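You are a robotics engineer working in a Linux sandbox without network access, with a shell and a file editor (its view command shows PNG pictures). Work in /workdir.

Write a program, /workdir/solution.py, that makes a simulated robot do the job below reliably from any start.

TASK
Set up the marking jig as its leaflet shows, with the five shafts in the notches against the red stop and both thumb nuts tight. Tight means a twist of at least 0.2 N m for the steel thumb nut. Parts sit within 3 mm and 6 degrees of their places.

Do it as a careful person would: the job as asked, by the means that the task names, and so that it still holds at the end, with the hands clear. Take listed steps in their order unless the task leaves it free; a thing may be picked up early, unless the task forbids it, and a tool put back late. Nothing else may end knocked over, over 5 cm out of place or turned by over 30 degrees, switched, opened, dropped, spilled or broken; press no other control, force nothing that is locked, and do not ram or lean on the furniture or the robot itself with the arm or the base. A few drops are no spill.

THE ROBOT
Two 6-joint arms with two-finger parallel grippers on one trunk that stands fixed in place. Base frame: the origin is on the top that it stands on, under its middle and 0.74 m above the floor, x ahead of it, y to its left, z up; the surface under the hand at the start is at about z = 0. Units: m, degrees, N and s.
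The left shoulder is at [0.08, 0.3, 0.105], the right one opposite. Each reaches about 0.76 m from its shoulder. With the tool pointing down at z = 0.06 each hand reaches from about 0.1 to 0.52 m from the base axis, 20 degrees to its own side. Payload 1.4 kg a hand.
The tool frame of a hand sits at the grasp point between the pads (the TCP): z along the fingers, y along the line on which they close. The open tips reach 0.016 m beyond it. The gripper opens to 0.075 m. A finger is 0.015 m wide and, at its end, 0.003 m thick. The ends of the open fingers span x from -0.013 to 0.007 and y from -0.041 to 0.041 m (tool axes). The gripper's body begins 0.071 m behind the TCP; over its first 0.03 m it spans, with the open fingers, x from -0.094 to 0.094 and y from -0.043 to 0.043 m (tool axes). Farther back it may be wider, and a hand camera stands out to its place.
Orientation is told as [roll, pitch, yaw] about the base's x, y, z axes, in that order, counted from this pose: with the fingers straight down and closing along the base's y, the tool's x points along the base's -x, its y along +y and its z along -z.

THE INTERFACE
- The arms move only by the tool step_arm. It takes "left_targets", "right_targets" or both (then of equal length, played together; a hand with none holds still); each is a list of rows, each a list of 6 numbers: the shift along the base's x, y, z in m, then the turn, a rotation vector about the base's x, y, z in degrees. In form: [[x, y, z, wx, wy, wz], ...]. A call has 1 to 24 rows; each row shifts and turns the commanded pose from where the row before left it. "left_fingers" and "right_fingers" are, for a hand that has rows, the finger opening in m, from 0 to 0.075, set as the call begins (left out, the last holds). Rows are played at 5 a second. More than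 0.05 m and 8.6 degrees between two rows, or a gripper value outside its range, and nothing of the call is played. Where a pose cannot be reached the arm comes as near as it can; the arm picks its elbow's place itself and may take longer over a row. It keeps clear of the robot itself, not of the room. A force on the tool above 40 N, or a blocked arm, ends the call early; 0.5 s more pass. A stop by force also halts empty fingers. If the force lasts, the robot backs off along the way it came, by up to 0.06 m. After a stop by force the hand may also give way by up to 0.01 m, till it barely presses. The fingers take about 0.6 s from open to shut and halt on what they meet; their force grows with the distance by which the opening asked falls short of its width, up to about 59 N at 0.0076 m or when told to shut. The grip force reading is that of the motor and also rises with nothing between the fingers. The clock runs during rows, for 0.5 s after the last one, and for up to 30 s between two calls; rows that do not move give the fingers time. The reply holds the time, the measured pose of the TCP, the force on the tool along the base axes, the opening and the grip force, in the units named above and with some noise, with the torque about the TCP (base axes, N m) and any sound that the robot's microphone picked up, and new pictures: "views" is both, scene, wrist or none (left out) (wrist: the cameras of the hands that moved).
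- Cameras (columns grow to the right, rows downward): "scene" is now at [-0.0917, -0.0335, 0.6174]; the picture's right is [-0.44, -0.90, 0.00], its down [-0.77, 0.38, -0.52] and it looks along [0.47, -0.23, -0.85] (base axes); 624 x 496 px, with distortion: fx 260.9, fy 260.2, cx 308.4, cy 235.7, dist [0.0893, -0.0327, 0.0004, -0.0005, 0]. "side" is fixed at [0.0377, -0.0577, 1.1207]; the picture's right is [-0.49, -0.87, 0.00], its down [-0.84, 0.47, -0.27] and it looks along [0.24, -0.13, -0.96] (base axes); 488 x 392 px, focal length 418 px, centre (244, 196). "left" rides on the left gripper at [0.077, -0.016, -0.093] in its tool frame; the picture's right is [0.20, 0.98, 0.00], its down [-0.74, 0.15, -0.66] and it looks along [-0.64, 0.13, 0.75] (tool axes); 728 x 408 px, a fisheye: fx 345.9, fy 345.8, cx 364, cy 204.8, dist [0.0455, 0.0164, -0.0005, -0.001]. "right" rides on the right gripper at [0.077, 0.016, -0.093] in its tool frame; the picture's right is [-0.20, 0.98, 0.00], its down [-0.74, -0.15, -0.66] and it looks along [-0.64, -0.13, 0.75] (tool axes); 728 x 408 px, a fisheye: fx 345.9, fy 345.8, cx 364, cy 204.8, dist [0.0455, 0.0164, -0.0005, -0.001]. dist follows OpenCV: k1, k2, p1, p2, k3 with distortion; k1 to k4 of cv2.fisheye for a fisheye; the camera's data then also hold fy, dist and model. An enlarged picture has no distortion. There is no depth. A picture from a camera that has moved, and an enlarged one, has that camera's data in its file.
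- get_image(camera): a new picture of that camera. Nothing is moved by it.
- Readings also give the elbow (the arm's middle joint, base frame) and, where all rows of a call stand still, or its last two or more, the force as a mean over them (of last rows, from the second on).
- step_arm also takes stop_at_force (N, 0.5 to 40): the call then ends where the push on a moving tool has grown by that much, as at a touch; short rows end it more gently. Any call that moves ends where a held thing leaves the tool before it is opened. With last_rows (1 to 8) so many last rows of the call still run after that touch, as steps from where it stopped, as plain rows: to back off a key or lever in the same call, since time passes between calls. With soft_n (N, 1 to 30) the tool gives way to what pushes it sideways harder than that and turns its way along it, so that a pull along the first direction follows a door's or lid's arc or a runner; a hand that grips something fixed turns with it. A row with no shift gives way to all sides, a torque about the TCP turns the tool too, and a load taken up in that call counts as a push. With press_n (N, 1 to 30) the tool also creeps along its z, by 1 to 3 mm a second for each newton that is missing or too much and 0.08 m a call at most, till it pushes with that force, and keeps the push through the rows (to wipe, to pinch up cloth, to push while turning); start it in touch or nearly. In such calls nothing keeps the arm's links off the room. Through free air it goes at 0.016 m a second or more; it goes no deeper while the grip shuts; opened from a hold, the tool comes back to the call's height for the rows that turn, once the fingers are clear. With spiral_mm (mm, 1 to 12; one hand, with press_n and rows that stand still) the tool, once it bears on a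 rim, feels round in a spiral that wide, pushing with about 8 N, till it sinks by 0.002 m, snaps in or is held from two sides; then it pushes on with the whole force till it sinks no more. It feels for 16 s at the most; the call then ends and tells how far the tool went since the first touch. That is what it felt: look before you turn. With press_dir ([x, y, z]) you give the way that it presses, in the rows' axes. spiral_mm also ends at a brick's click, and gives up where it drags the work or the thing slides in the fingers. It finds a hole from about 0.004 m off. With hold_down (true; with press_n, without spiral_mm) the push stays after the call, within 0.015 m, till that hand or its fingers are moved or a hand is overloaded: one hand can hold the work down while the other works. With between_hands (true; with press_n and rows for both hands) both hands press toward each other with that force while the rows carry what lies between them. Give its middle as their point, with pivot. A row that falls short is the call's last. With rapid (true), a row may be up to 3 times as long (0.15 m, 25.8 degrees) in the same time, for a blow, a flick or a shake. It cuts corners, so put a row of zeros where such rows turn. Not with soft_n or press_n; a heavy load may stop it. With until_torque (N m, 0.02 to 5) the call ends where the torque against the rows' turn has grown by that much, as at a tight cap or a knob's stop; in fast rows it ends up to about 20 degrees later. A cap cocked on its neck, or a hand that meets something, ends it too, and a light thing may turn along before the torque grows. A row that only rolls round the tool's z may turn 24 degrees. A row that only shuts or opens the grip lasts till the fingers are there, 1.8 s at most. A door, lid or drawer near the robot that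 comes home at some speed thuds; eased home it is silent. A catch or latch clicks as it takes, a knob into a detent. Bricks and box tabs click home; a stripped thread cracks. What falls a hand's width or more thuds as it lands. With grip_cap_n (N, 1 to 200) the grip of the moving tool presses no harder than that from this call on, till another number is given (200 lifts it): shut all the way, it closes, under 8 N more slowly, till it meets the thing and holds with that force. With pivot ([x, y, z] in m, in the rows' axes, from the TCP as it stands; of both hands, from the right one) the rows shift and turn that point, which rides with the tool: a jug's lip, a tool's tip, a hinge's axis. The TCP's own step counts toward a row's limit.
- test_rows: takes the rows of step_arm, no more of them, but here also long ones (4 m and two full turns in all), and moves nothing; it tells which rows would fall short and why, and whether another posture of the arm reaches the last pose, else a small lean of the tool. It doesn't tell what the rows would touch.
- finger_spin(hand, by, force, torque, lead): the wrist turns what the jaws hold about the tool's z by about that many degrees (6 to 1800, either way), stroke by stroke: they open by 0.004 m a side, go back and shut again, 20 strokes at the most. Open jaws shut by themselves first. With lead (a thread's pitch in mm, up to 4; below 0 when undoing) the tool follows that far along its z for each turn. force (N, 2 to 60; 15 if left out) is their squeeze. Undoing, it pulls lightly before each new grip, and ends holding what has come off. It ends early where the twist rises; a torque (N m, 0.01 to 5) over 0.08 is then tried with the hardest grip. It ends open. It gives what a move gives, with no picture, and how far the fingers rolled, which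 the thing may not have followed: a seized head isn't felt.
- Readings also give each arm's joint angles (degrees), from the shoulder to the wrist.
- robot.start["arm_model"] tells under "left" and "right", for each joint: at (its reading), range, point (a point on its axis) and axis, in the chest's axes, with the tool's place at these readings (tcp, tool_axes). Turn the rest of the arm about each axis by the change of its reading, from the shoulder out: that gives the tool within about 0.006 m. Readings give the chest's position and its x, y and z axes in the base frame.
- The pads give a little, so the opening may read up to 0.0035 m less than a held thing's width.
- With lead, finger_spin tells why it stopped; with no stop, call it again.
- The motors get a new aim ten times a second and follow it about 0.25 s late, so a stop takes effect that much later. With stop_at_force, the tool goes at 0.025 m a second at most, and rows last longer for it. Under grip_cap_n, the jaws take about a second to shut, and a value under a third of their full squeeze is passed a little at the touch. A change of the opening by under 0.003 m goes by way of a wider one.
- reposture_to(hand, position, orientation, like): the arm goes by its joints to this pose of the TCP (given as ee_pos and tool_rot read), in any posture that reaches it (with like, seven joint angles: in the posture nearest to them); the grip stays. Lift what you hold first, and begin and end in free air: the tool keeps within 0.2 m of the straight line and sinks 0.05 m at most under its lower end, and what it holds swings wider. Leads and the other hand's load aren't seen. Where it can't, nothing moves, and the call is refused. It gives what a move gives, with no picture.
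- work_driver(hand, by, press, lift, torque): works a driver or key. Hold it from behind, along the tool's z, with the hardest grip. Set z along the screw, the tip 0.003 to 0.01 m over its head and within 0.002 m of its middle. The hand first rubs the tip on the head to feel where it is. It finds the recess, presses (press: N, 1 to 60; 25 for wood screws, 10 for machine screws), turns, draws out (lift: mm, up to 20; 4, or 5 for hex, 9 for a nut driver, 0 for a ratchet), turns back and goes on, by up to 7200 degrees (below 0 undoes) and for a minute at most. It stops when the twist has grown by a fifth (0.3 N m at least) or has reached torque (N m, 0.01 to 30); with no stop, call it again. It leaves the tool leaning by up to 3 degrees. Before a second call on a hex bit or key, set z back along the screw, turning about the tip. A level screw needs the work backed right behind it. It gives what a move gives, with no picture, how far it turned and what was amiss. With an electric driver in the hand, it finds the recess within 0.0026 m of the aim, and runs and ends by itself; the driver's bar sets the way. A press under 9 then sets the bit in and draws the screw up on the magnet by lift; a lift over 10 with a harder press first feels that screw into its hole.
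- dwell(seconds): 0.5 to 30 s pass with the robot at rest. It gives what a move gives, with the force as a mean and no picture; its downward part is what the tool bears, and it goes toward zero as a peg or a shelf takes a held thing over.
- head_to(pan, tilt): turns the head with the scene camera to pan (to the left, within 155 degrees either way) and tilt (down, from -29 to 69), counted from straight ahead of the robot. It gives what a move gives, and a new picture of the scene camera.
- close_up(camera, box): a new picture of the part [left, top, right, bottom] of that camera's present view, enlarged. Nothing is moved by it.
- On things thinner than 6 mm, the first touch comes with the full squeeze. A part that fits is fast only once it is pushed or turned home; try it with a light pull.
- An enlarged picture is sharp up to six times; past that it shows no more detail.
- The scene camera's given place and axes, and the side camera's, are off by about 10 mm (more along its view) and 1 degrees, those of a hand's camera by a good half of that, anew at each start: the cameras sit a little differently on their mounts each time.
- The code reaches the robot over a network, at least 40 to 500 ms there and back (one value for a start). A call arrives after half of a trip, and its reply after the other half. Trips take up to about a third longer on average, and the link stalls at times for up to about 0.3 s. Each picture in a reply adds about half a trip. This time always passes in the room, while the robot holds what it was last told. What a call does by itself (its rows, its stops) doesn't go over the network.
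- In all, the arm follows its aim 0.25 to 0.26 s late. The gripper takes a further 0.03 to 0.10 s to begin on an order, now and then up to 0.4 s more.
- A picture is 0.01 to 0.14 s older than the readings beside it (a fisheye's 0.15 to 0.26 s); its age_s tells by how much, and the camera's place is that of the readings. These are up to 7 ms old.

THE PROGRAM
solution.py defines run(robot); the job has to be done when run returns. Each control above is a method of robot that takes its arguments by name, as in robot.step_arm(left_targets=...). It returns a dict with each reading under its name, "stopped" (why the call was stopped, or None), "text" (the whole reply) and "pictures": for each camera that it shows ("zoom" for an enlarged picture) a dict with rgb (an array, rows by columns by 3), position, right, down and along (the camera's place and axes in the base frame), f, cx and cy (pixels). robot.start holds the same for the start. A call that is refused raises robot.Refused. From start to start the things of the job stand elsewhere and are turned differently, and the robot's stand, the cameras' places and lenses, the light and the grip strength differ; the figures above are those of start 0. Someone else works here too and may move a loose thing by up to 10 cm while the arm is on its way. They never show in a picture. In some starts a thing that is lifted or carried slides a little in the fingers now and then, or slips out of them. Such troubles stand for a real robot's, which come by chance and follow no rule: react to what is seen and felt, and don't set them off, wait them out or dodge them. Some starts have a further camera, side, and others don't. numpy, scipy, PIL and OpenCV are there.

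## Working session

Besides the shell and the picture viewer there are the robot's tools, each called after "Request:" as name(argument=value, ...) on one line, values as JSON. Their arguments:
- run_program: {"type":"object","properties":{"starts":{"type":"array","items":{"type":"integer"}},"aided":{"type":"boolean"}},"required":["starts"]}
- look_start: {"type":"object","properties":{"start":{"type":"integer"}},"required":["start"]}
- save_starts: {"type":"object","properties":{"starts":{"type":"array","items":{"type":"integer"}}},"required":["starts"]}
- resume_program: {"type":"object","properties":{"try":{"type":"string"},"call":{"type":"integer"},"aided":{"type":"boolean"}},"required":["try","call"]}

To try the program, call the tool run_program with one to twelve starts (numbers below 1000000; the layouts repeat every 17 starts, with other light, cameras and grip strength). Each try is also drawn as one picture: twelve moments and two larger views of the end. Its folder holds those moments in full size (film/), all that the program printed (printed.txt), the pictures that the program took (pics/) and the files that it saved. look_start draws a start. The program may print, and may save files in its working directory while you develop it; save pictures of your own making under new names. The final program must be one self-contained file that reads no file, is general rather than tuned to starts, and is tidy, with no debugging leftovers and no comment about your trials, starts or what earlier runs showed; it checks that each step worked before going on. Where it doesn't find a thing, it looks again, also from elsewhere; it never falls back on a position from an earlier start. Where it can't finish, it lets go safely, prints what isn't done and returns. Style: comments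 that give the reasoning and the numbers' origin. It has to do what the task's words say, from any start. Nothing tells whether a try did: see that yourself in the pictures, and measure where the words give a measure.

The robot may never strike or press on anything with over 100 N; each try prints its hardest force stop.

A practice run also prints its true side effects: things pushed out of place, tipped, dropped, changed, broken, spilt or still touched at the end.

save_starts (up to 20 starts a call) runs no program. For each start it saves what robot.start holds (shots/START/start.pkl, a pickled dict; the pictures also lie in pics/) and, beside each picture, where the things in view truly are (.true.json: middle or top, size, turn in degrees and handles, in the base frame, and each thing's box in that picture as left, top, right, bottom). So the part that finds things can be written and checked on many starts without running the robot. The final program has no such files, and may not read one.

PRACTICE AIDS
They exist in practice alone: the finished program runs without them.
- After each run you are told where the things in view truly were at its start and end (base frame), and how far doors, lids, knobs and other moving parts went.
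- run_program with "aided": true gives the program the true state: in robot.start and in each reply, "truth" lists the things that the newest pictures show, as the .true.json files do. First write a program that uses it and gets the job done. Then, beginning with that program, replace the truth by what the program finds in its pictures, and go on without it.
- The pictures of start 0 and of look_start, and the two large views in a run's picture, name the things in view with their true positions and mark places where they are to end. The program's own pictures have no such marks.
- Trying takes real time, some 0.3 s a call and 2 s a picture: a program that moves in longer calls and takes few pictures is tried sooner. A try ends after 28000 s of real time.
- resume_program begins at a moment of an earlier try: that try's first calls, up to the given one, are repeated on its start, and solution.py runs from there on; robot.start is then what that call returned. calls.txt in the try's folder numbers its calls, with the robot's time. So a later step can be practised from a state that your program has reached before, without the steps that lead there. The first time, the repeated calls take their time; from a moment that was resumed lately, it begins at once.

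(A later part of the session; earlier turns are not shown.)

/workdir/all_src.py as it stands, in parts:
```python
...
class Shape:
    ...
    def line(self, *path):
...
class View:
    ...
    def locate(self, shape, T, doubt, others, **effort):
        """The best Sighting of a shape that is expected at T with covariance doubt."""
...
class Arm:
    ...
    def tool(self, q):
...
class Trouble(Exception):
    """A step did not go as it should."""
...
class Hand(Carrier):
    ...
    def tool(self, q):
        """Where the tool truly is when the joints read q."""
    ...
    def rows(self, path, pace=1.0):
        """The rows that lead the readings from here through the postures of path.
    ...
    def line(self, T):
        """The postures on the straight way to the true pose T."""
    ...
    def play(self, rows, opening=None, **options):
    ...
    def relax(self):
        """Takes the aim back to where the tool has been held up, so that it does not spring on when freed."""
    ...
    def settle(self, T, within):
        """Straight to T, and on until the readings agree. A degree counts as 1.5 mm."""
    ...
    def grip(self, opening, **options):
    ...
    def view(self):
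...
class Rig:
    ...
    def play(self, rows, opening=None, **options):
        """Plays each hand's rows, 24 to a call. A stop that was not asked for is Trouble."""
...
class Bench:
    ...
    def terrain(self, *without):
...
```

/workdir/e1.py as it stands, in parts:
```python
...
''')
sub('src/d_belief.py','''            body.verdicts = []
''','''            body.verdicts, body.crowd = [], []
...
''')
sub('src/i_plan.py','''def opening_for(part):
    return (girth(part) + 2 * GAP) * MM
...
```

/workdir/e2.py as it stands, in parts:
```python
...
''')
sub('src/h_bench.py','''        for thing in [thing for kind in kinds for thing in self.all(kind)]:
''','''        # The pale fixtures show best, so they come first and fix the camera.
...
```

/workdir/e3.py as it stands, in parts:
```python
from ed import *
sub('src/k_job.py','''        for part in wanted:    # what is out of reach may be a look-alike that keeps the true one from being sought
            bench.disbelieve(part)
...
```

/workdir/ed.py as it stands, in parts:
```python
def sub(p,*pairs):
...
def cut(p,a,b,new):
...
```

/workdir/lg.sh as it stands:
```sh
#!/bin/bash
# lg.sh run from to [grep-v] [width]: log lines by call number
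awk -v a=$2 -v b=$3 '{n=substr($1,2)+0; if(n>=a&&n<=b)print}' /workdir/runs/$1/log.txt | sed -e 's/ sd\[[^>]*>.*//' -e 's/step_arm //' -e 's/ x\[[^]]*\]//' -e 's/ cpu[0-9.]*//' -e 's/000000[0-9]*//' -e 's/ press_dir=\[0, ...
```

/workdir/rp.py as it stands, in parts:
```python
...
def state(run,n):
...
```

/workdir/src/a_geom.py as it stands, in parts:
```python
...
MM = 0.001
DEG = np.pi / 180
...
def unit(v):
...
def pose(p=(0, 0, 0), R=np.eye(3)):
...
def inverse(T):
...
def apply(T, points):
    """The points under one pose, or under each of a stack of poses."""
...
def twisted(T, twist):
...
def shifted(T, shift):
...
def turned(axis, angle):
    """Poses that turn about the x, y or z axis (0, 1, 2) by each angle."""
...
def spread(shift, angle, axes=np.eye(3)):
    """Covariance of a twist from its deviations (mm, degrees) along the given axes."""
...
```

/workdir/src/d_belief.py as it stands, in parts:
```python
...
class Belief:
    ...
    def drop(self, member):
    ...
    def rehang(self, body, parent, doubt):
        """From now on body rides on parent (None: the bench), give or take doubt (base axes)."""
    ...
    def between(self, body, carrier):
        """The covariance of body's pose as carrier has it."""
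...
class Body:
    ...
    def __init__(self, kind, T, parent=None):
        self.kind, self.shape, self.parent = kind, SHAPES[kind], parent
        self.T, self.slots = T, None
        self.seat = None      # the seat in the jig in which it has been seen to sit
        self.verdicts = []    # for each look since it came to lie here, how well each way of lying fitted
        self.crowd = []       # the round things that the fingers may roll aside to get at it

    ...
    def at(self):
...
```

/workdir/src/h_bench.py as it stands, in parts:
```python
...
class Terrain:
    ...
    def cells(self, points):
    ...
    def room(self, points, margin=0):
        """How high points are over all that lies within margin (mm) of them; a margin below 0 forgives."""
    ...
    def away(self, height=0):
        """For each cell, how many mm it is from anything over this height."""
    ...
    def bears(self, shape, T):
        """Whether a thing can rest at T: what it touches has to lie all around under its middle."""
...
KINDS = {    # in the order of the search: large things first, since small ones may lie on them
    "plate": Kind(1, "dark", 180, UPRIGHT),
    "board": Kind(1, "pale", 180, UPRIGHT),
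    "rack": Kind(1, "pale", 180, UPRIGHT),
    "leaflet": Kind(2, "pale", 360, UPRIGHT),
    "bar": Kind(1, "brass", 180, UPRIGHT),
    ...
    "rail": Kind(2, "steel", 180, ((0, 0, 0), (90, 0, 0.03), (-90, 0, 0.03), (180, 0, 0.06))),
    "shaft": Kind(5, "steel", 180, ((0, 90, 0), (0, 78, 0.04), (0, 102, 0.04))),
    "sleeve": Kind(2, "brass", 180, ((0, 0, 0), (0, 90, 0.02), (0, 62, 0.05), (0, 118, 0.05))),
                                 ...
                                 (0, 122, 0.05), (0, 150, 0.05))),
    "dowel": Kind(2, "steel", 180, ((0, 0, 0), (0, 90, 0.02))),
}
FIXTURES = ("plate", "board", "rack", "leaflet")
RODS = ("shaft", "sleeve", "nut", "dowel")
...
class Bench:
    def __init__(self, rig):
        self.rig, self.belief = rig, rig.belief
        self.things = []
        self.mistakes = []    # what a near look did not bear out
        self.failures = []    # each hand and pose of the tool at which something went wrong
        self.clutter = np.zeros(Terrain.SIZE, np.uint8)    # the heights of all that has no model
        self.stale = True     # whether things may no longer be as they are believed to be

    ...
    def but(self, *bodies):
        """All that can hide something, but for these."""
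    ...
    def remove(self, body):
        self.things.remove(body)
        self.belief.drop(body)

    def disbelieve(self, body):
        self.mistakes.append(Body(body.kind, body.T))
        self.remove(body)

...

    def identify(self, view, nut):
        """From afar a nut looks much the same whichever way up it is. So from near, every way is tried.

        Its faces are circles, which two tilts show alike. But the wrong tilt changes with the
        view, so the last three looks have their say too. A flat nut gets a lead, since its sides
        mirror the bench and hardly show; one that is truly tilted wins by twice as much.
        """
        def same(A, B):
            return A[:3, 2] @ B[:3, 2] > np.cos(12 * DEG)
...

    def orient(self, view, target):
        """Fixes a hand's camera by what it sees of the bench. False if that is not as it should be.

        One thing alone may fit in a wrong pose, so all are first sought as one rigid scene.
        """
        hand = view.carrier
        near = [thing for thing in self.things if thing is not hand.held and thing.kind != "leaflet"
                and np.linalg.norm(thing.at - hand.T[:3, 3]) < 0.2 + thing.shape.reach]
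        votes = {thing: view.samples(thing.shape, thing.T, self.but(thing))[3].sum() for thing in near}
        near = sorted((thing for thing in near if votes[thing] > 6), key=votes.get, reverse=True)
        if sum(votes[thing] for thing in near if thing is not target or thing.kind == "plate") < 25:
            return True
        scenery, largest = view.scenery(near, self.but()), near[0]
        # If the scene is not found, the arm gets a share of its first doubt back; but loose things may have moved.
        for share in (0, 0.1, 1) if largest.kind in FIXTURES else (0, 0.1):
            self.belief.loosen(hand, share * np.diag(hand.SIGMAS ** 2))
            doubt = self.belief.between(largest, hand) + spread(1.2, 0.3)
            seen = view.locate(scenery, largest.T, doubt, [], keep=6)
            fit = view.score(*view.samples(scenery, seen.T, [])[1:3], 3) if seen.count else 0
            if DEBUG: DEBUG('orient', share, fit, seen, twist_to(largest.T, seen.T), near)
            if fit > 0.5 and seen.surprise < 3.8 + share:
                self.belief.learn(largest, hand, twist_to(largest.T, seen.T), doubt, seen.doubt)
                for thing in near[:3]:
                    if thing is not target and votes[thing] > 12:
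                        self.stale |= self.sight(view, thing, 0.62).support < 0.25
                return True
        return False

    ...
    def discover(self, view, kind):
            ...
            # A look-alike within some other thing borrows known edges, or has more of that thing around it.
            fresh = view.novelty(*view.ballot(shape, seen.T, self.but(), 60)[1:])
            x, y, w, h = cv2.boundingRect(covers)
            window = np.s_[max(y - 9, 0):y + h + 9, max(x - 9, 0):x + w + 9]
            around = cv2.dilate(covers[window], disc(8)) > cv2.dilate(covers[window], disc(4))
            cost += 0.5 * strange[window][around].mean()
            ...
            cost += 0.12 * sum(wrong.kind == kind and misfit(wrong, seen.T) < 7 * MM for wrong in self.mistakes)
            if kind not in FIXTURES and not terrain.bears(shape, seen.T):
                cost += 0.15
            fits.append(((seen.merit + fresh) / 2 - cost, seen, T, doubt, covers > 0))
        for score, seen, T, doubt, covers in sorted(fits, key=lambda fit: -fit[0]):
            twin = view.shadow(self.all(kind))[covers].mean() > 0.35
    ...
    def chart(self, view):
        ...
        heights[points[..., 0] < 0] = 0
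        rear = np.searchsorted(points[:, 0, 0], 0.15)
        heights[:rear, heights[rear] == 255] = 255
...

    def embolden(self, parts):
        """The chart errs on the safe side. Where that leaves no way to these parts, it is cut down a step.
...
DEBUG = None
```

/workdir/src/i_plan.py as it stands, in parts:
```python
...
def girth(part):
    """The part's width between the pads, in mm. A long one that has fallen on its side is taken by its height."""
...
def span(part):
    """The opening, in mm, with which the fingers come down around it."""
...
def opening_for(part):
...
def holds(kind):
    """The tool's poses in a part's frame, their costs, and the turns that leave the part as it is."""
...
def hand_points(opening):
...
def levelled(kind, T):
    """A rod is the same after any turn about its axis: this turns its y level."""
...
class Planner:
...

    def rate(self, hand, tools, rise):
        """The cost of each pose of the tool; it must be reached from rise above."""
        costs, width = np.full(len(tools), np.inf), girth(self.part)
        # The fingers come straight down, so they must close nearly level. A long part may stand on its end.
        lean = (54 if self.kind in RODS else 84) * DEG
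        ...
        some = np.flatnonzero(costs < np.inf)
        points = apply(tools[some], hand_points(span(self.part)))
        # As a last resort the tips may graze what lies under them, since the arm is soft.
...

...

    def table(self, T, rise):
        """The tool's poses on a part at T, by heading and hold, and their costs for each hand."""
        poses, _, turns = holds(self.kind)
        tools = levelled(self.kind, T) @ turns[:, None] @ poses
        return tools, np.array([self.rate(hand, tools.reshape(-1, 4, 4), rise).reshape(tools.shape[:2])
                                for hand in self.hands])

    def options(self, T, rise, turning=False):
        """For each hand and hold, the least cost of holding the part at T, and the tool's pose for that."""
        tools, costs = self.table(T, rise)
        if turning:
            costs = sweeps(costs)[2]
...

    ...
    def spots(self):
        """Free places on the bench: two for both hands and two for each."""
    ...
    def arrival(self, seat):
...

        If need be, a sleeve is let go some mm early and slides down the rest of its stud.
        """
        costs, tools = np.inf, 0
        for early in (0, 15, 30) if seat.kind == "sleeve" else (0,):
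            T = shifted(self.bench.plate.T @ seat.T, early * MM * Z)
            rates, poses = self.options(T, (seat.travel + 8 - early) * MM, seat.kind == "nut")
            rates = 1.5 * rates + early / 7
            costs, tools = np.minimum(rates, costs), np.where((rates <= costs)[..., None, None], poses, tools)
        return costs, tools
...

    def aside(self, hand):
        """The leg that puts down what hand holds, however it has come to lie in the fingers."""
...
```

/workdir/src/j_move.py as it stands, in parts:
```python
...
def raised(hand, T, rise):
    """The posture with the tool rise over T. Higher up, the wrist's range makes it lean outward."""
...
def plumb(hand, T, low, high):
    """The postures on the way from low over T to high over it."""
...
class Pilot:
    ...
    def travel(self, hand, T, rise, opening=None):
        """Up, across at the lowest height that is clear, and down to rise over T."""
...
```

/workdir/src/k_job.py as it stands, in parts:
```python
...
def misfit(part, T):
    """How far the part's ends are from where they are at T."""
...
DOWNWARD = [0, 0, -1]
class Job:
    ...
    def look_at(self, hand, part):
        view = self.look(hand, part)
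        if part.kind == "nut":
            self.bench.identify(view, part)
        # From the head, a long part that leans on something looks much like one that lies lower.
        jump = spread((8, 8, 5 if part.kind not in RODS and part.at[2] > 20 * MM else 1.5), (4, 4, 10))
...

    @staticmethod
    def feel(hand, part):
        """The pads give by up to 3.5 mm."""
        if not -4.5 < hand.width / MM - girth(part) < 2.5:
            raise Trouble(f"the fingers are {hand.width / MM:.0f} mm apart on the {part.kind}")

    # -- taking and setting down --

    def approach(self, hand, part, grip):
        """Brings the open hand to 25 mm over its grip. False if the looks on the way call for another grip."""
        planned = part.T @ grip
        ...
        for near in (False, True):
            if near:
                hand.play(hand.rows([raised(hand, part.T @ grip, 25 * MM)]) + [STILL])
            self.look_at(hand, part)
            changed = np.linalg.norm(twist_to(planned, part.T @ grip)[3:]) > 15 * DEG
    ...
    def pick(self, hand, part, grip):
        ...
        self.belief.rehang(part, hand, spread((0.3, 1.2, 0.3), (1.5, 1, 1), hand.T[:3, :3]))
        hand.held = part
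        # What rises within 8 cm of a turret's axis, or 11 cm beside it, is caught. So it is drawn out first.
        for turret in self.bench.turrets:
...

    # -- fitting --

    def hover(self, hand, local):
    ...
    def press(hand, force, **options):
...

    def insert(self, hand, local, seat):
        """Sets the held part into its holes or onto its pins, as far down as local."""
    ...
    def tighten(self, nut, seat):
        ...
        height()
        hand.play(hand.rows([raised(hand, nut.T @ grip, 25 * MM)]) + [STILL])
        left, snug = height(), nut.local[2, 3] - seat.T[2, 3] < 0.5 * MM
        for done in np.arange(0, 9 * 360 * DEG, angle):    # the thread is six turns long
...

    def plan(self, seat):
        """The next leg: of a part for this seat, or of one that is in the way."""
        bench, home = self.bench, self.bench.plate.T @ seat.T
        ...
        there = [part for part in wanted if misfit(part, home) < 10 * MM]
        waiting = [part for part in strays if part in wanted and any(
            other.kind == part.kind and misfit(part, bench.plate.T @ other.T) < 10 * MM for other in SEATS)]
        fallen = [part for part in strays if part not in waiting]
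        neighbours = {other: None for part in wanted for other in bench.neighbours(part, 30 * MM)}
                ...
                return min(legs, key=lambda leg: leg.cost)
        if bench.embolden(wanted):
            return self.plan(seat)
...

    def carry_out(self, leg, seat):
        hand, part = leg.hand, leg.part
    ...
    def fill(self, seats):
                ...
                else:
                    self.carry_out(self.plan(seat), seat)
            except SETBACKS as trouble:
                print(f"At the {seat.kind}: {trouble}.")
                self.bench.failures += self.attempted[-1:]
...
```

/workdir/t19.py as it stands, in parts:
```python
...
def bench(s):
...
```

View /workdir/v/m1.png

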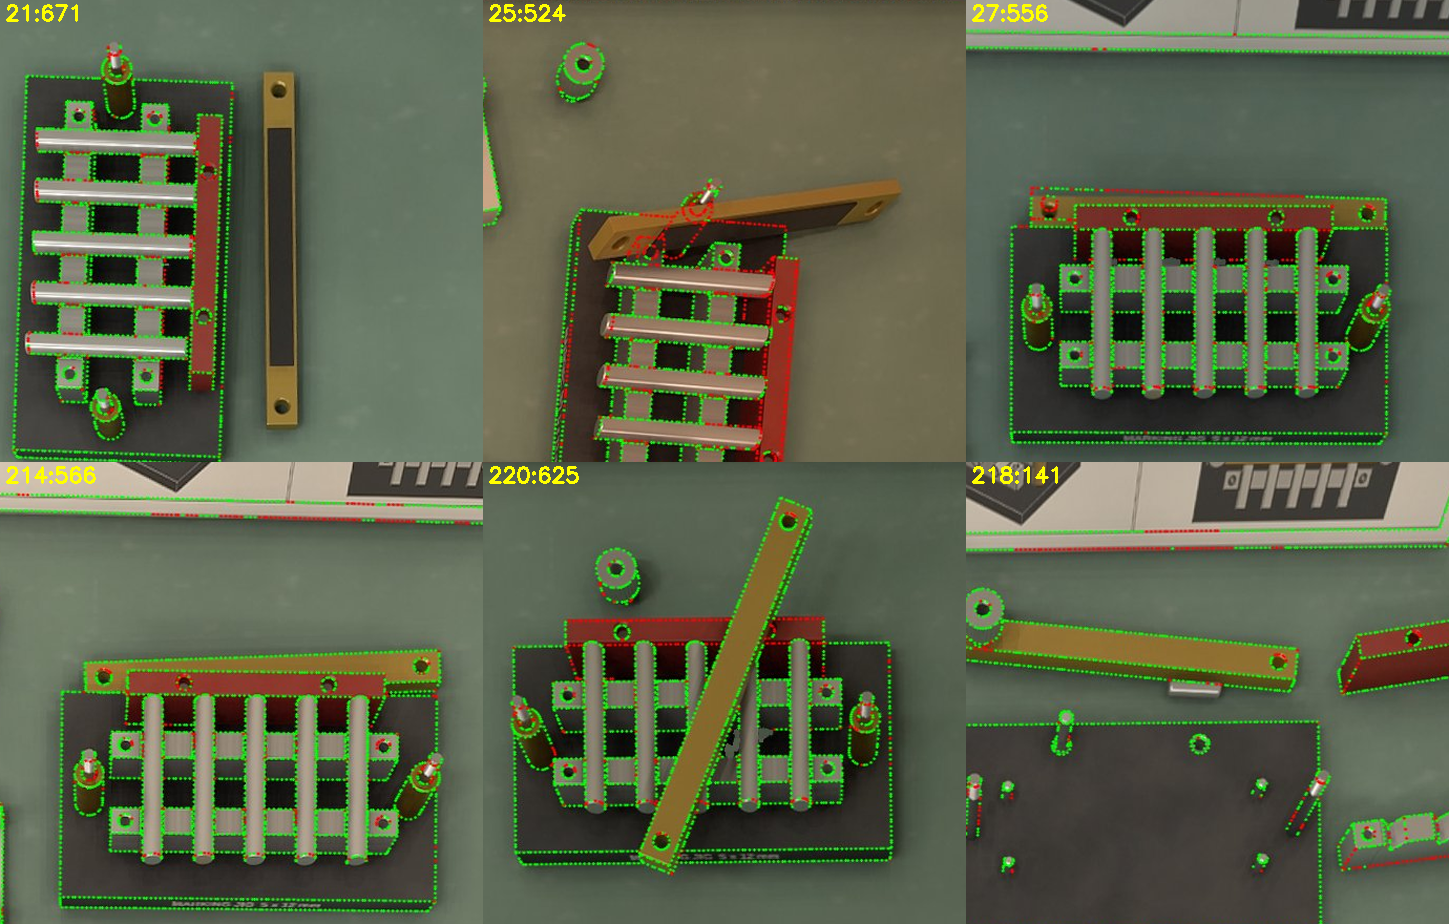

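```bash
cd /workdir && ./lg.sh 036_start218 117 128 'THINGS\|see \|orient' 190; echo; grep -n 'force on the tool' runs/036_start220/log.txt | cut -c1-20; n=$(grep 'force on the tool' runs/036_start220/log.txt | head -1 | sed 's/\[\([0-9]*\).*/\1/'); ./lg.sh 036_start220 $((n-22)) $((n+2)) 'THINGS\|orient' 200 | grep -v '  see [^s]' | tail -28
```

```text
[117] .  r2[2.0 0.5 2.0 0.1 -0.5 0.0] ->[427.4 -115.6 33.3][4.7 -2.1 11.9] F[-2 -0 -0] M[-0.03 0.01 -0.02] w18.2 
[118] . f=0.0 r3 ->[427.1 -115.5 33.8][4.7 -2.1 12.2] F[-2 0 1] M[0.03 -0.01 -0.06] w5.9 
[119] .  r5[-0.1 -0.0 21.3 -0.0 0.0 0.0] ->[428.5 -115.5 52.8][4.7 -2.2 12.3] F[-1 0 -1] M[0.00 -0.02 -0.02] w5.9 
[120] .  r2[-1.9 0.4 4.8 -0.1 0.3 -0.0] ->[426.3 -115.3 56.2][4.5 -1.6 12.4] F[-7 -4 -2] M[0.06 -0.07 0.07] w5.9 
[120] INSERT
[121] .  r6[-49.1 -64.0 28.8 -2.4 -1.5 12.5] ->[377.6 -180.6 85.8][2.4 -2.0 24.6] F[2 1 -0] M[0.01 0.02 -0.02] w5.9 
[122] look tool[378.1 -170.5 86.2] held[1.4 0.8 17.5] z[0.02 -0.01 -1.00] dowel@plate[43.9 51.3 68.9] z[0.022 0.004 1.000] TRUE[44.0 50.0 64.0] tilt63
[123] .  r4[0.8 1.0 -34.8 -1.3 0.1 1.3] ->[378.0 -179.9 55.1][1.3 -2.2 25.8] F[1 -1 0] M[0.03 0.07 -0.05] w5.9 
[124] look tool[379.2 -171.5 55.9] held[1.6 0.9 17.4] z[0.03 -0.01 -1.00] dowel@plate[45.4 52.6 38.6] z[0.014 -0.016 1.000] TRUE[45.0 52.0 34.0] tilt63
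[125] .  r2[1.3 1.7 -0.2 -0.6 0.8 -0.2] ->[379.2 -179.1 51.8][0.7 -1.1 25.9] F[-3 -2 -2] M[0.11 0.00 0.06] w5.9 
[126] .  r3[-0.6 -0.1 -14.6 -0.0 0.1 0.0] ->[379.7 -178.3 41.7][0.9 -1.2 25.9] F[0 -1 0] M[-0.03 0.01 -0.03] w0.0 STOPPED stopped in row 3 (right hand): the held thing left the tool stopped 
[126] TROUBLE the move was stopped: stopped in row 3 (right hand): the held thing left the tool
[126] RECOVER
[126] SAVED recover
[126] UNLOAD
[127] . f=0.0 r3 ->[379.7 -178.3 41.6][0.8 -1.2 25.9] F[0 -0 0] M[0.03 0.06 -0.02] w0.0 
[128] .  r23[-132.0 -121.8 472.3 11.9 -107.7 -25.6] ->[248.9 -294.5 512.6][-179.9 -69.4 179.6] F[0 -1 3] M[0.01 0.08 0.12] w0.0 

979:[434 863s]   . s
980:[434 863s] TROUB
[416] .  l4[-74.7 0.1 113.7 -0.0 -26.7 -0.0] ->[250.3 303.2 509.0][-179.5 -70.0 179.4] F[-0 -1 -5] M[0.01 0.05 0.13] w22.3 
[416] SURVEY
[417] . head_to pan=0 tilt=60 
[427] cand leaflet 0.32 s0.48 [520 387 -0] z[-0.00 0.00 1.00]
[427] cand shaft 0.63 s0.51 [321 713 6] z[-0.99 0.15 -0.04]
[427] cand shaft 0.55 s0.55 [321 354 24] z[-0.99 0.15 0.05]
[427] cand shaft 0.52 s0.48 [307 324 11] z[-0.02 1.00 -0.07]
[427] cand shaft 0.51 s0.66 [299 585 6] z[-0.05 1.00 0.01]
[427] cand shaft 0.50 s0.43 [308 304 11] z[-0.07 1.00 0.06]
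[427] cand shaft 0.48 s0.66 [300 578 6] z[-0.02 1.00 -0.01]
[427] SAVED leg
[427] LEG shaft left cost1.2 last=True from[323 713 6] tilt7 to[317 41 39] tilt8 grip[-11 -0 2]
[428] . f=0.022 l12[67.8 -3.1 -329.9 -0.9 80.9 -3.3] ->[317.8 298.2 182.5][-0.2 -30.4 0.2] F[2 -1 3] M[-0.06 0.01 -0.03] w22.3 
[429] . f=0.022 l24[48.3 343.3 11.7 -47.0 -1.7 145.7] ->[364.0 640.7 192.5][-14.6 7.6 153.9] F[4 6 3] M[-0.03 0.14 -0.02] w22.3 
[430] . f=0.022 l8[-33.4 64.7 -93.2 -13.7 2.7 19.7] ->[332.3 704.4 102.6][-1.1 7.0 175.8] F[0 -0 0] M[-0.03 0.03 0.01] w22.3 
[431] see shaft s0.45 n112 z2.1 off[0.7 0.8 0.6 0.5 4.2 5.5]
[431] look tool[321.0 711.9 98.6] shaft@plate[-640.6 11.3 6.6] z[-0.008 -0.997 0.080] TRUE[-281.0 16.0 20.0] tilt41
[432] .  l3[2.1 -0.1 -57.6 0.6 4.4 3.1] ->[333.2 705.9 77.3][-2.8 5.3 178.5] F[-1 2 12] M[0.00 0.10 -0.02] w22.0 
[433] see shaft s0.50 n124 z1.4 off[0.2 0.4 1.0 -0.8 0.8 -0.3]
[433] SAVED leg
[433] LEG shaft left cost2.0 last=True from[324 714 6] tilt17 to[317 41 39] tilt22 grip[-12 0 4]
[433] look tool[322.3 713.1 72.0] shaft@plate[-640.8 11.5 6.9] z[-0.015 -0.996 0.093] TRUE[-281.0 16.0 20.0] tilt41
[434] . f=0.022 l24[-7.7 -18.2 19.9 29.5 -4.5 -154.6] ->[342.4 674.7 54.2][-10.5 6.6 131.9] F[-4 -8 -2] M[0.07 -0.16 0.05] w17.5 STOPPED stopped in row 16 (left hand): the force on the tool passed its
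[434] TROUBLE the move was stopped: stopped in row 16 (left hand): the force on the tool passed its limit at 51 N (the readings are from after the stop)
[434] RECOVER
[434] SAVED recover
[435] .  l4[-1.3 1.4 31.8 1.3 -3.0 -0.1] ->[338.9 675.6 79.9][-13.7 5.5 126.7] F[4 6 1] M[0.03 0.00 -0.03] w17.3 stops so far: 1, the hardest at 51 N
[436] .  l24[-23.9 -350.1 101.4 45.6 15.8 -102.4] ->[313.4 326.0 186.1][-5.0 -29.7 15.6] F[-0 0 0] M[0.00 0.05 0.05] w17.3 stops so far: 1, the hardest at 51 N
```

```bash
cd /workdir && for r in 214 27; do grep -E 'LEG shaft|TROUBLE|INJECT' runs/036_start$r/log.txt | cut -c1-130 | sed -e 's/ cpu.*//' | sed -n '/LEG shaft/,/INJECT bar/p' | head -14; done; n=$(grep 'held up' runs/036_start214/log.txt | head -1 | sed 's/\[\([0-9]*\).*/\1/'); ./lg.sh 036_start214 $((n-9)) $((n)) 'THINGS\|orient' 200 | grep -v '  see [^s]' | tail -18
```

```text
[277 404s] LEG shaft left cost0.6 last=True from[226 143 20] tilt2 to[266 -39 39] tilt0 grip[0 11 1]
[301 440s] LEG shaft right cost0.6 last=True from[226 79 20] tilt2 to[266 -71 39] tilt0 grip[0 11 1]
[325 476s] LEG shaft right cost0.5 last=True from[227 111 20] tilt9 to[266 -102 39] tilt7 grip[0 12 -1]
[348 502s] LEG shaft left cost1.5 last=True from[17 125 6] tilt1 to[266 -134 39] tilt7 grip[-11 -0 2]
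[357 520s] TROUBLE the left hand is held up
[371 533s] LEG shaft left cost1.9 last=True from[17 125 5] tilt3 to[266 -135 39] tilt7 grip[-13 -0 3]
[379 548s] TROUBLE the left hand is held up
[393 561s] LEG shaft right cost2.0 last=True from[18 125 5] tilt3 to[266 -135 39] tilt8 grip[-13 -0 3]
[401 577s] TROUBLE the right hand is held up
[415 588s] LEG shaft right cost2.7 last=True from[17 125 5] tilt3 to[265 -135 39] tilt0 grip[-13 -0 1]
[438 622s] LEG shaft left cost7.1 last=True from[179 275 6] tilt16 to[265 -167 39] tilt17 grip[-13 -4 -0]
[453 652s] INJECT shaft [235 250 59]
[455 654s] TROUBLE dropped
[468 662s] LEG shaft left cost2.1 last=True from[235 250 6] tilt9 to[265 -167 39] tilt17 grip[-13 -0 1]
[311 576s] LEG shaft left cost0.6 last=True from[227 162 20] tilt2 to[269 -19 39] tilt0 grip[0 11 1]
[323 602s] INJECT shaft [243 128 78]
[325 604s] TROUBLE dropped
[338 612s] LEG shaft right cost1.6 last=True from[18 143 6] tilt1 to[268 -19 39] tilt8 grip[-11 -0 2]
[346 646s] TROUBLE the right hand is held up
[360 658s] LEG shaft right cost2.2 last=True from[19 144 6] tilt3 to[268 -19 39] tilt0 grip[-11 -0 1]
[383 701s] LEG shaft left cost6.5 last=True from[178 294 6] tilt16 to[268 -51 39] tilt7 grip[-13 -4 -0]
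[410 754s] LEG shaft right cost0.6 last=True from[269 -51 41] tilt1 to[268 -51 39] tilt0 grip[-11 -3 -1]
[417 774s] LEG shaft right cost0.4 last=True from[227 96 20] tilt2 to[268 -83 39] tilt0 grip[0 11 1]
[437 805s] LEG shaft right cost0.5 last=True from[246 111 24] tilt9 to[268 -115 39] tilt7 grip[-12 -0 -1]
[444 818s] TROUBLE the right hand is held up
[458 828s] LEG shaft right cost0.5 last=True from[227 128 20] tilt9 to[268 -115 39] tilt7 grip[0 12 -1]
[483 872s] LEG shaft right cost0.5 last=True from[246 114 24] tilt1 to[268 -148 39] tilt0 grip[-11 -0 -1]
[508 914s] LEG shaft right cost0.6 last=True from[268 -20 39] tilt0 to[268 -20 39] tilt0 grip[-11 0 1]
[348] look tool[269.4 -100.6 78.9] shaft@plate[-0.2 -4.1 40.2] z[-0.007 1.000 0.001] TRUE[0.0 -4.0 40.0] tilt5
[349] .  r23[-29.4 -209.4 429.4 1.9 -103.3 -7.0] ->[249.6 -300.7 508.6][-178.5 -70.1 178.6] F[1 -1 3] M[0.05 0.10 0.11] w21.8 
[350] . f=0.022 l12[69.1 1.9 -332.4 0.5 81.1 -0.0] ->[318.9 300.9 184.3][0.6 -30.1 -0.5] F[2 1 3] M[-0.01 0.01 -0.05] w22.0 
[351] . f=0.022 l16[-287.3 -150.6 -85.8 -3.3 34.7 21.5] ->[31.0 152.4 97.0][2.5 1.1 26.2] F[1 0 2] M[0.02 -0.07 0.00] w22.0 
[352] see rack s0.73 n352 z1.6 off[0.1 -0.1 0.4 0.2 -0.1 -0.1]
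[352] see shaft s0.67 n118 z0.9 off[-0.8 -0.1 -0.2 -0.1 0.1 0.3]
[352] look tool[17.3 127.9 97.0] shaft@plate[-224.9 -255.4 5.8] z[-0.448 0.888 0.108] TRUE[-226.0 -254.0 6.0] tilt0
[353] .  l3[0.3 -4.3 -55.9 0.6 0.2 0.4] ->[29.9 147.2 41.4][2.8 1.0 26.7] F[1 0 0] M[0.03 -0.03 0.00] w22.0 
[354] see rack s0.68 n272 z0.6 off[-0.0 0.0 -0.1 0.0 -0.0 0.0]
[354] see shaft s0.82 n129 z2.7 off[0.1 0.2 -0.5 -0.7 1.4 -0.2]
[354] PICK
[354] look tool[16.1 124.1 41.8] shaft@plate[-225.2 -255.5 5.5] z[-0.446 0.891 0.081] TRUE[-226.0 -254.0 6.0] tilt0
[355] .  l4[1.2 1.4 -25.5 -0.6 1.5 -0.4] ->[30.3 147.1 35.9][3.2 1.7 26.9] F[0 -2 2] M[0.09 -0.04 0.07] w22.0 
[356] .  l3[-0.0 0.9 -19.4 -0.8 0.7 -0.5] ->[30.1 148.1 35.4][3.3 1.6 26.9] F[-0 -0 1] M[0.04 -0.03 0.06] w22.0 
[357] .  l3[0.2 -0.1 -18.6 -1.0 0.7 -0.5] ->[30.1 148.1 35.4][3.3 1.6 26.9] F[1 -0 1] M[-0.02 0.00 0.07] w22.0 
[357] TROUBLE the left hand is held up
[357] RECOVER
[357] SAVED recover
```

```bash
cd /workdir && python3 - <<'E'
from rp import *
a=cv2.imread('runs/036_start220/s0427.jpg'); print(a.shape)
a=a[:, :1100]; a=cv2.resize(a,None,fx=.62,fy=.62,interpolation=cv2.INTER_AREA)
b=cv2.resize(cv2.imread('runs/036_start220/k0431.jpg'),(a.shape[0],a.shape[0]))
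job=state('036_start220',427); m=job.bench.terrain().maps[0]
c=cv2.applyColorMap(m[::-1,::-1].copy(),cv2.COLORMAP_JET)[:, :800]; c=cv2.resize(c,None,fx=a.shape[0]/c.shape[0],fy=a.shape[0]/c.shape[0])
cv2.imwrite('v/m1.png',np.hstack([a,b,c]))
E
```

```text
(1100, 2285, 3)
```

View /workdir/v/m1.png

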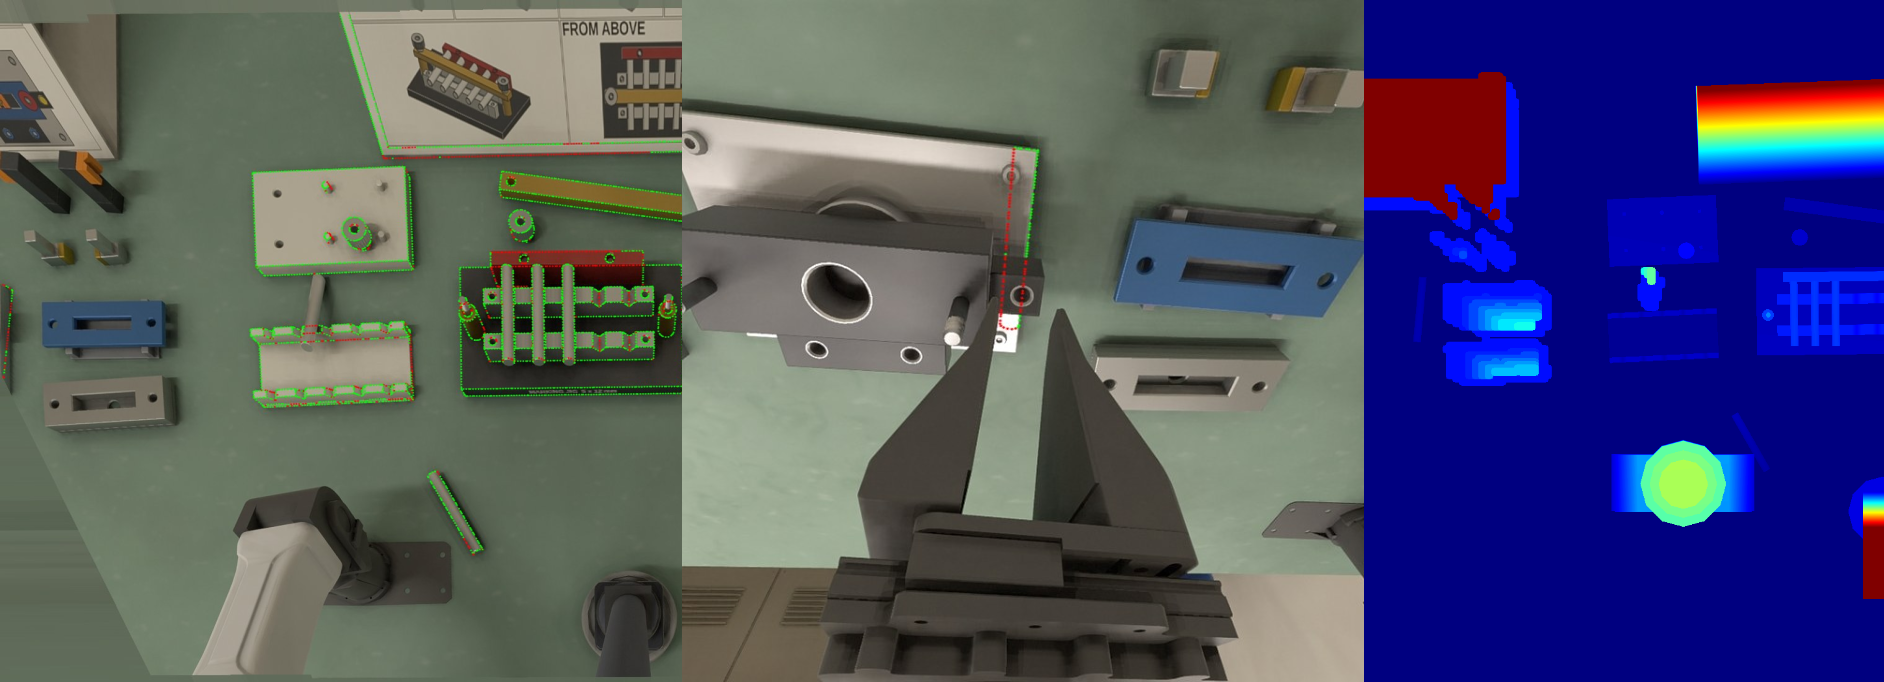

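```bash
cd /workdir && cp -r src old/src_036 && cat > e4.py <<'E'
from ed import *
# --- bench
sub('src/h_bench.py',
'''((0, 90, 0), (0, 78, 0.04), (0, 102, 0.04))),''','''((0, 90, 0), (0, 78, 0.04), (0, 102, 0.04), (0, 55, 0.07), (0, 125, 0.07))),''',
'''((0, 0, 0), (0, 90, 0.02))),
}''','''((0, 0, 0), (0, 90, 0.02), (0, 62, 0.06), (0, 118, 0.06))),
}''',
'''        self.failures = [] ''','''        self.losses = collections.defaultdict(list)    # for each kind, where a hand has lost one
        self.failures = [] ''',
'''        self.belief.drop(body)

''','''        self.belief.drop(body)
        if body.handled:
            self.losses[body.kind].append(body.at)

''',
'''            if kind not in FIXTURES and not terrain.bears(shape, seen.T):
                cost += 0.15
''','''            if kind not in FIXTURES:    # it neither floats nor sinks into what it lies on
                sunk = -terrain.room(apply(seen.T, shape.skin(4 * MM)), -2).min() / MM
                cost += 0.15 * (not terrain.bears(shape, seen.T)) + 0.02 * max(sunk - 2, 0) * (kind not in RODS)
            if self.losses[kind]:    # what falls seldom gets farther than 10 cm
                cost += min(np.linalg.norm((self.losses[kind] - seen.T[:3, 3])[:, :2], axis=1).min(), 0.3) - 0.1
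''',
'''        rear = np.searchsorted''','''        heights[(points[..., 1] < view.AREA[0, 1]) | (points[..., 1] > view.AREA[1, 1])] = 120    # it is not seen
        rear = np.searchsorted''')
cut('src/h_bench.py','''    def identify(self, view, nut):''','''    def orient(self''','''    def identify(self, view, part):
        """From afar a nut or a dowel looks much the same whichever way it lies. So from near, every way is tried.

        A nut's faces are circles, which two tilts show alike. But the wrong tilt changes with the
        view, so the last three looks have their say too. A flat nut gets a lead, since its sides
        mirror the bench and hardly show; one that is truly tilted wins by twice as much.
        """
        def same(A, B):
            cosine = A[:3, 2] @ B[:3, 2]
            return (cosine if nut else abs(cosine)) > np.cos(12 * DEG)

        def standing(way):
            merit, T = way
            past = [max([-0.15] + [lead for lead, other in look if same(T, other)]) for look in part.verdicts[-3:]]
            flat = nut and not held and abs(T[2, 2]) > 0.97
            return merit + sum(past) + (0.09 if held else 0.03) * same(T, part.T) + 0.08 * flat

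        held, nut = part.parent is view.carrier, part.kind == "nut"
        doubt = self.belief.between(part, view.carrier) + spread(2 if held else (7, 7, 2), 9)
        ways = [pose(part.at) @ turned(2, heading * DEG) @ turned(1, tilt * DEG)
                for _, tilt, _ in KINDS[part.kind].attitudes
                for heading in range(0, KINDS[part.kind].turn, 30 if tilt % 180 else 360)]
        others, found = self.but(part), []
        for T in [part.T] + [T for T in ways if not held or abs(T[:3, 2] @ view.carrier.T[:3, 1]) < 0.3]:
            seen = view.locate(part.shape, T, doubt, others, tries=2000, keep=2)
            found.append((seen.merit - 3 / (seen.count + 1), seen.T))
        if DEBUG: DEBUG('identify', [(standing(way), way[1], way[0]) for way in found])
        best, top = max(found, key=standing)[1], max(merit for merit, _ in found)
        part.verdicts.append([(merit - top, T) for merit, T in found])
        if not same(best, part.T):
            sight = best[:3, 3] - view.T[:3, 3]
            ground, lowest = (apply(T, part.shape.hull)[:, 2].min() for T in (part.T, best))
            part.T = best if held else shifted(best, sight * (ground - lowest) / sight[2])
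            self.belief.rehang(part, part.parent, spread(2 if held else (2, 2, 0.5), 6))

''')
sub('src/d_belief.py','''        self.crowd = [] ''','''        self.handled = False  # whether fingers have felt it, so that it is no mere look-alike
        self.crowd = [] ''')
# --- planner
sub('src/i_plan.py',
'''    def rate(self, hand, tools, rise):
        """The cost of each pose of the tool; it must be reached from rise above."""
        costs, width = np.full(len(tools), np.inf), girth(self.part)
''','''    def rate(self, hand, tools, rise, shut=False):
        """The cost of each pose of the tool; it must be reached from rise above."""
        costs, (width, opening) = np.full(len(tools), np.inf), (0, 0) if shut else (girth(self.part), span(self.part))
''','hand_points(span(self.part)))','hand_points(opening))',
'''    def table(self, T, rise):
        """The tool's poses on a part at T, by heading and hold, and their costs for each hand."""
        poses, _, turns = holds(self.kind)
        tools = levelled(self.kind, T) @ turns[:, None] @ poses
''','''    def table(self, T, rise, swing=0):
        """The tool's poses on a part at T, by heading and hold, and their costs for each hand.

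        With swing, a dowel has turned by that angle in the fingers since it was taken.
        """
        poses, _, turns = holds(self.kind)
        tools = levelled(self.kind, T) @ turns[:, None] @ PINCH @ turned(1, swing) @ inverse(PINCH) @ poses
''',
'''    def options(self, T, rise, turning=False):''','''    def options(self, T, rise, turning=False, swing=0):''',
'''        tools, costs = self.table(T, rise)
        if turning''','''        tools, costs = self.table(T, rise, swing)
        if turning''',
'''        If need be, a sleeve is let go some mm early and slides down the rest of its stud.
        """
        costs, tools = np.inf, 0
        for early in (0, 15, 30) if seat.kind == "sleeve" else (0,):
''','''        If need be, a sleeve is let go some mm early and slides down the rest of its stud, and a dowel
        that was taken lying is swung upright in the fingers by some degrees.
        """
        costs, tools = np.inf, 0
        makeshifts = {"sleeve": [(15, 0), (30, 0)], "dowel": [(0, -45), (0, 45)]}
        for early, swing in [(0, 0)] + makeshifts.get(seat.kind, []):
''','''seat.kind == "nut")
            rates = 1.5 * rates + early / 7
''','''seat.kind == "nut", swing * DEG)
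            rates = 1.5 * rates + early / 7 + abs(swing) / 10
''',
'''GAP = 5 ''','''PINCH = pose(10 * MM * Z)    # where a dowel is held, in its frame
GAP = 5 ''',
'''    def aside(self, hand):''','''    def tug(self):
        """The hand, the pose of its shut fingertips on the part, and the shift that drags that into the open."""
        skin = apply(self.part.T, self.part.shape.skin(6 * MM))
        headings = turned(2, np.arange(0, 360, 15) * DEG)
        shifts = 30 * MM * headings[:, :3, 0]
        ways = skin + np.linspace(0.25, 1, 4)[:, None, None, None] * shifts[:, None]
        merit = (np.minimum(self.terrain.away()[tuple(self.terrain.cells(ways[-1]))].min(1), 25) * MM
                 - 0.3 * np.linalg.norm(self.spots()[0] - self.part.at - shifts, axis=1))
        merit[self.terrain.room(ways, -2).min((0, 2)) < -2 * MM] = -np.inf
        leans = turned(1, np.array([0, -15, 15]) * DEG)[:, None]
        tools = pose((*self.part.at[:2], skin[:, 2].max())) @ headings @ leans @ DOWN @ pose(-15.8 * MM * Z)
        tools, shift = tools.reshape(-1, 4, 4), shifts[merit.argmax()]
        costs = np.array([self.rate(hand, tools, 25 * MM, True) + self.rate(hand, shifted(tools, shift), 25 * MM, True)
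                          for hand in self.hands])
        if merit.max() == -np.inf or costs.min() == np.inf:
            return None
        side, best = np.unravel_index(costs.argmin(), costs.shape)
        return self.hands[side], tools[best], shift

    def aside(self, hand):''')
# --- job
sub('src/k_job.py',
'''        if part.kind == "nut":
            self.bench.identify(view, part)
        # From the head''','''        if part.kind == "nut" or part.kind == "dowel" and self.bench.losses["dowel"]:
            self.bench.identify(view, part)
        # From the head''',
'''            if near:
                hand.play(hand.rows([raised(hand, part.T @ grip, 25 * MM)]) + [STILL])
''','''            if near:
                self.pilot.descend(hand, part.T @ grip, 25 * MM)
''',
'''        hand.play(hand.rows([raised(hand, nut.T @ grip, 25 * MM)]) + [STILL])
''','''        self.pilot.descend(hand, nut.T @ grip, 25 * MM)
''',
'''        hand.held = part
''','''        hand.held, part.handled = part, True
''',
'''    # -- fitting --
''','''    def dislodge(self, kind):
        """Drags a part that no hand can take into the open, with the shut fingertips pressed on its top."""
        for part in [part for part in self.bench.loose if part.kind == kind and not self.waits(part)]:
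            if tug := Planner(self.bench, part).tug():
                hand, touch, shift = tug[0], inverse(part.T) @ tug[1], tug[2]
                self.attempted += [(hand, part.T @ touch)]
                self.pilot.travel(hand, part.T @ touch, 0.06, opening_for(part))
                self.look_at(hand, part)
                hand.grip(0)
                self.pilot.descend(hand, part.T @ touch, 10 * MM)
                hand.settle(shifted(part.T @ touch, 3 * MM * Z), 2 * MM)
                force = 3 if kind in RODS else 10    # the pads must grip better than the bench does under the weight
                self.press(hand, force)
                hand.play(hand.rows(hand.line(shifted(hand.T, shift)), 0.1), press_n=force, press_dir=DOWNWARD)
                hand.relax()
                hand.play(hand.rows(plumb(hand, hand.T, 0, 35 * MM)[1:], 0.6) + [STILL])
                part.T, part.handled, self.bench.stale = shifted(part.T, 0.7 * shift), True, True
                self.belief.rehang(part, None, spread((8, 8, 0.3), (0.3, 0.3, 5)))
                return
            self.bench.disbelieve(part)    # it may be a look-alike that keeps the true one from being sought
        raise Trouble(f"no hand can get at a {kind}")

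    # -- fitting --
''',
'''    def insert(self, hand, local, seat):''','''    def erect(self, hand, local, seat):
        """Swings a dowel upright that would be aslant at local, and returns the pose that it then has there.

        Its end is set into the mouth of its hole, and the hand pushes its top over that. Under a
        light grip, some 2 N at its end turn it between the pads.
        """
        dowel, plate = hand.held, self.bench.plate
        local = local if local[2, 2] > 0 else local @ turned(0, np.pi)
        upright = twisted(local @ PINCH, np.r_[0, 0, 0, unit(np.cross(local[:3, 2], Z)) * np.arccos(local[2, 2])])
        return upright

    def insert(self, hand, local, seat):''',
'''        waiting = [part for part in strays if part in wanted and any(
            other.kind == part.kind and misfit(part, bench.plate.T @ other.T) < 10 * MM for other in SEATS)]
''','''        waiting = [part for part in wanted if self.waits(part)]
''',
'''    def plan(self, seat):
        """The next leg: of a part for this seat, or of one that is in the way."""''','''    def waits(self, part):
        """Whether a loose part lies at some seat of its kind."""
        return any(seat.kind == part.kind and misfit(part, self.bench.plate.T @ seat.T) < 10 * MM for seat in SEATS)

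    def plan(self, seat):
        """The next leg: of a part for this seat, or of one that is in the way. None if there is none."""''',
'''                else:
                    self.carry_out(self.plan(seat), seat)
''','''                elif leg := self.plan(seat):
                    self.carry_out(leg, seat)
                else:
                    self.dislodge(seat.kind)
''')
cut('src/k_job.py','''        if bench.embolden(wanted):''','''    def carry_out(''','''        return self.plan(seat) if bench.embolden(wanted) else None

''')
sub('src/j_move.py','''    @staticmethod
    def folded(hand):''','''    @staticmethod
    def descend(hand, T, rise):
        """On down to rise over T."""
        posture = raised(hand, T, rise)
        hand.play(hand.rows([posture]) + [STILL])
        if hand.T[2, 3] > hand.tool(posture)[2, 3] + 15 * MM:
            raise Trouble(f"the {hand.name} hand is held up")

    @staticmethod
    def folded(hand):''')
E
python3 e4.py; cat src/a_geom.py | sed -n 1,94p
```

```text
import collections
import contextlib
import functools
import itertools
from typing import NamedTuple

import cv2
import numpy as np
from scipy import ndimage
from scipy.spatial import ConvexHull
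from scipy.spatial.transform import Rotation

MM = 0.001
DEG = np.pi / 180
X, Y, Z = np.eye(3)


# ---------------------------------------------------------------------------
# Poses: 4 x 4 matrices. A twist is a shift and a rotation vector in base axes,
# the turn taken about the pose's own origin, just as in a row of step_arm.
# ---------------------------------------------------------------------------

def unit(v):
    return v / (np.linalg.norm(v, axis=-1, keepdims=True) + 1e-12)


def turn(vector):
    return cv2.Rodrigues(np.asarray(vector, float))[0]


def turn_vector(R):
    return Rotation.from_matrix(R).as_rotvec()


def turn_between(a, b):
    """The least rotation that takes the unit vector a to b."""
    axis = np.cross(a, b)
    if np.linalg.norm(axis) < 1e-9:
        axis = np.cross(a, X if abs(a[0]) < 0.9 else Y)
    return turn(unit(axis) * np.arccos(np.clip(a @ b, -1, 1)))


def pose(p=(0, 0, 0), R=np.eye(3)):
    T = np.eye(4)
    T[:3, :3], T[:3, 3] = R, p
    return T


def inverse(T):
    return pose(-T[:3, :3].T @ T[:3, 3], T[:3, :3].T)


def apply(T, points):
    """The points under one pose, or under each of a stack of poses."""
    if T.ndim > 2:
        return points @ T[..., :3, :3].swapaxes(-1, -2) + T[..., None, :3, 3]
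    return points @ T[:3, :3].T + T[:3, 3]


def twisted(T, twist):
    return pose(T[:3, 3] + twist[:3], turn(twist[3:]) @ T[:3, :3])


def shifted(T, shift):
    T = T.copy()
    T[..., :3, 3] += shift
    return T


def turned(axis, angle):
    """Poses that turn about the x, y or z axis (0, 1, 2) by each angle."""
    T = np.tile(np.eye(4), (*np.shape(angle), 1, 1))
    a, b = (axis + 1) % 3, (axis + 2) % 3
    T[..., a, a] = T[..., b, b] = np.cos(angle)
    T[..., b, a], T[..., a, b] = np.sin(angle), -np.sin(angle)
    return T


def twist_to(A, B):
    return np.r_[B[:3, 3] - A[:3, 3], turn_vector(B[:3, :3] @ A[:3, :3].T)]


def spread(shift, angle, axes=np.eye(3)):
    """Covariance of a twist from its deviations (mm, degrees) along the given axes."""
    sigma = np.r_[np.ones(3) * shift * MM, np.ones(3) * angle * DEG]
    A = np.kron(np.eye(2), axes)
    return A @ np.diag(sigma ** 2) @ A.T


def carry_over(R, lever):
    """Takes a twist in the axes R to base axes, and to a point that lies lever away."""
    A = np.kron(np.eye(2), R)
    A[:3, 3:] = np.cross(R.T, lever).T
    return A
```

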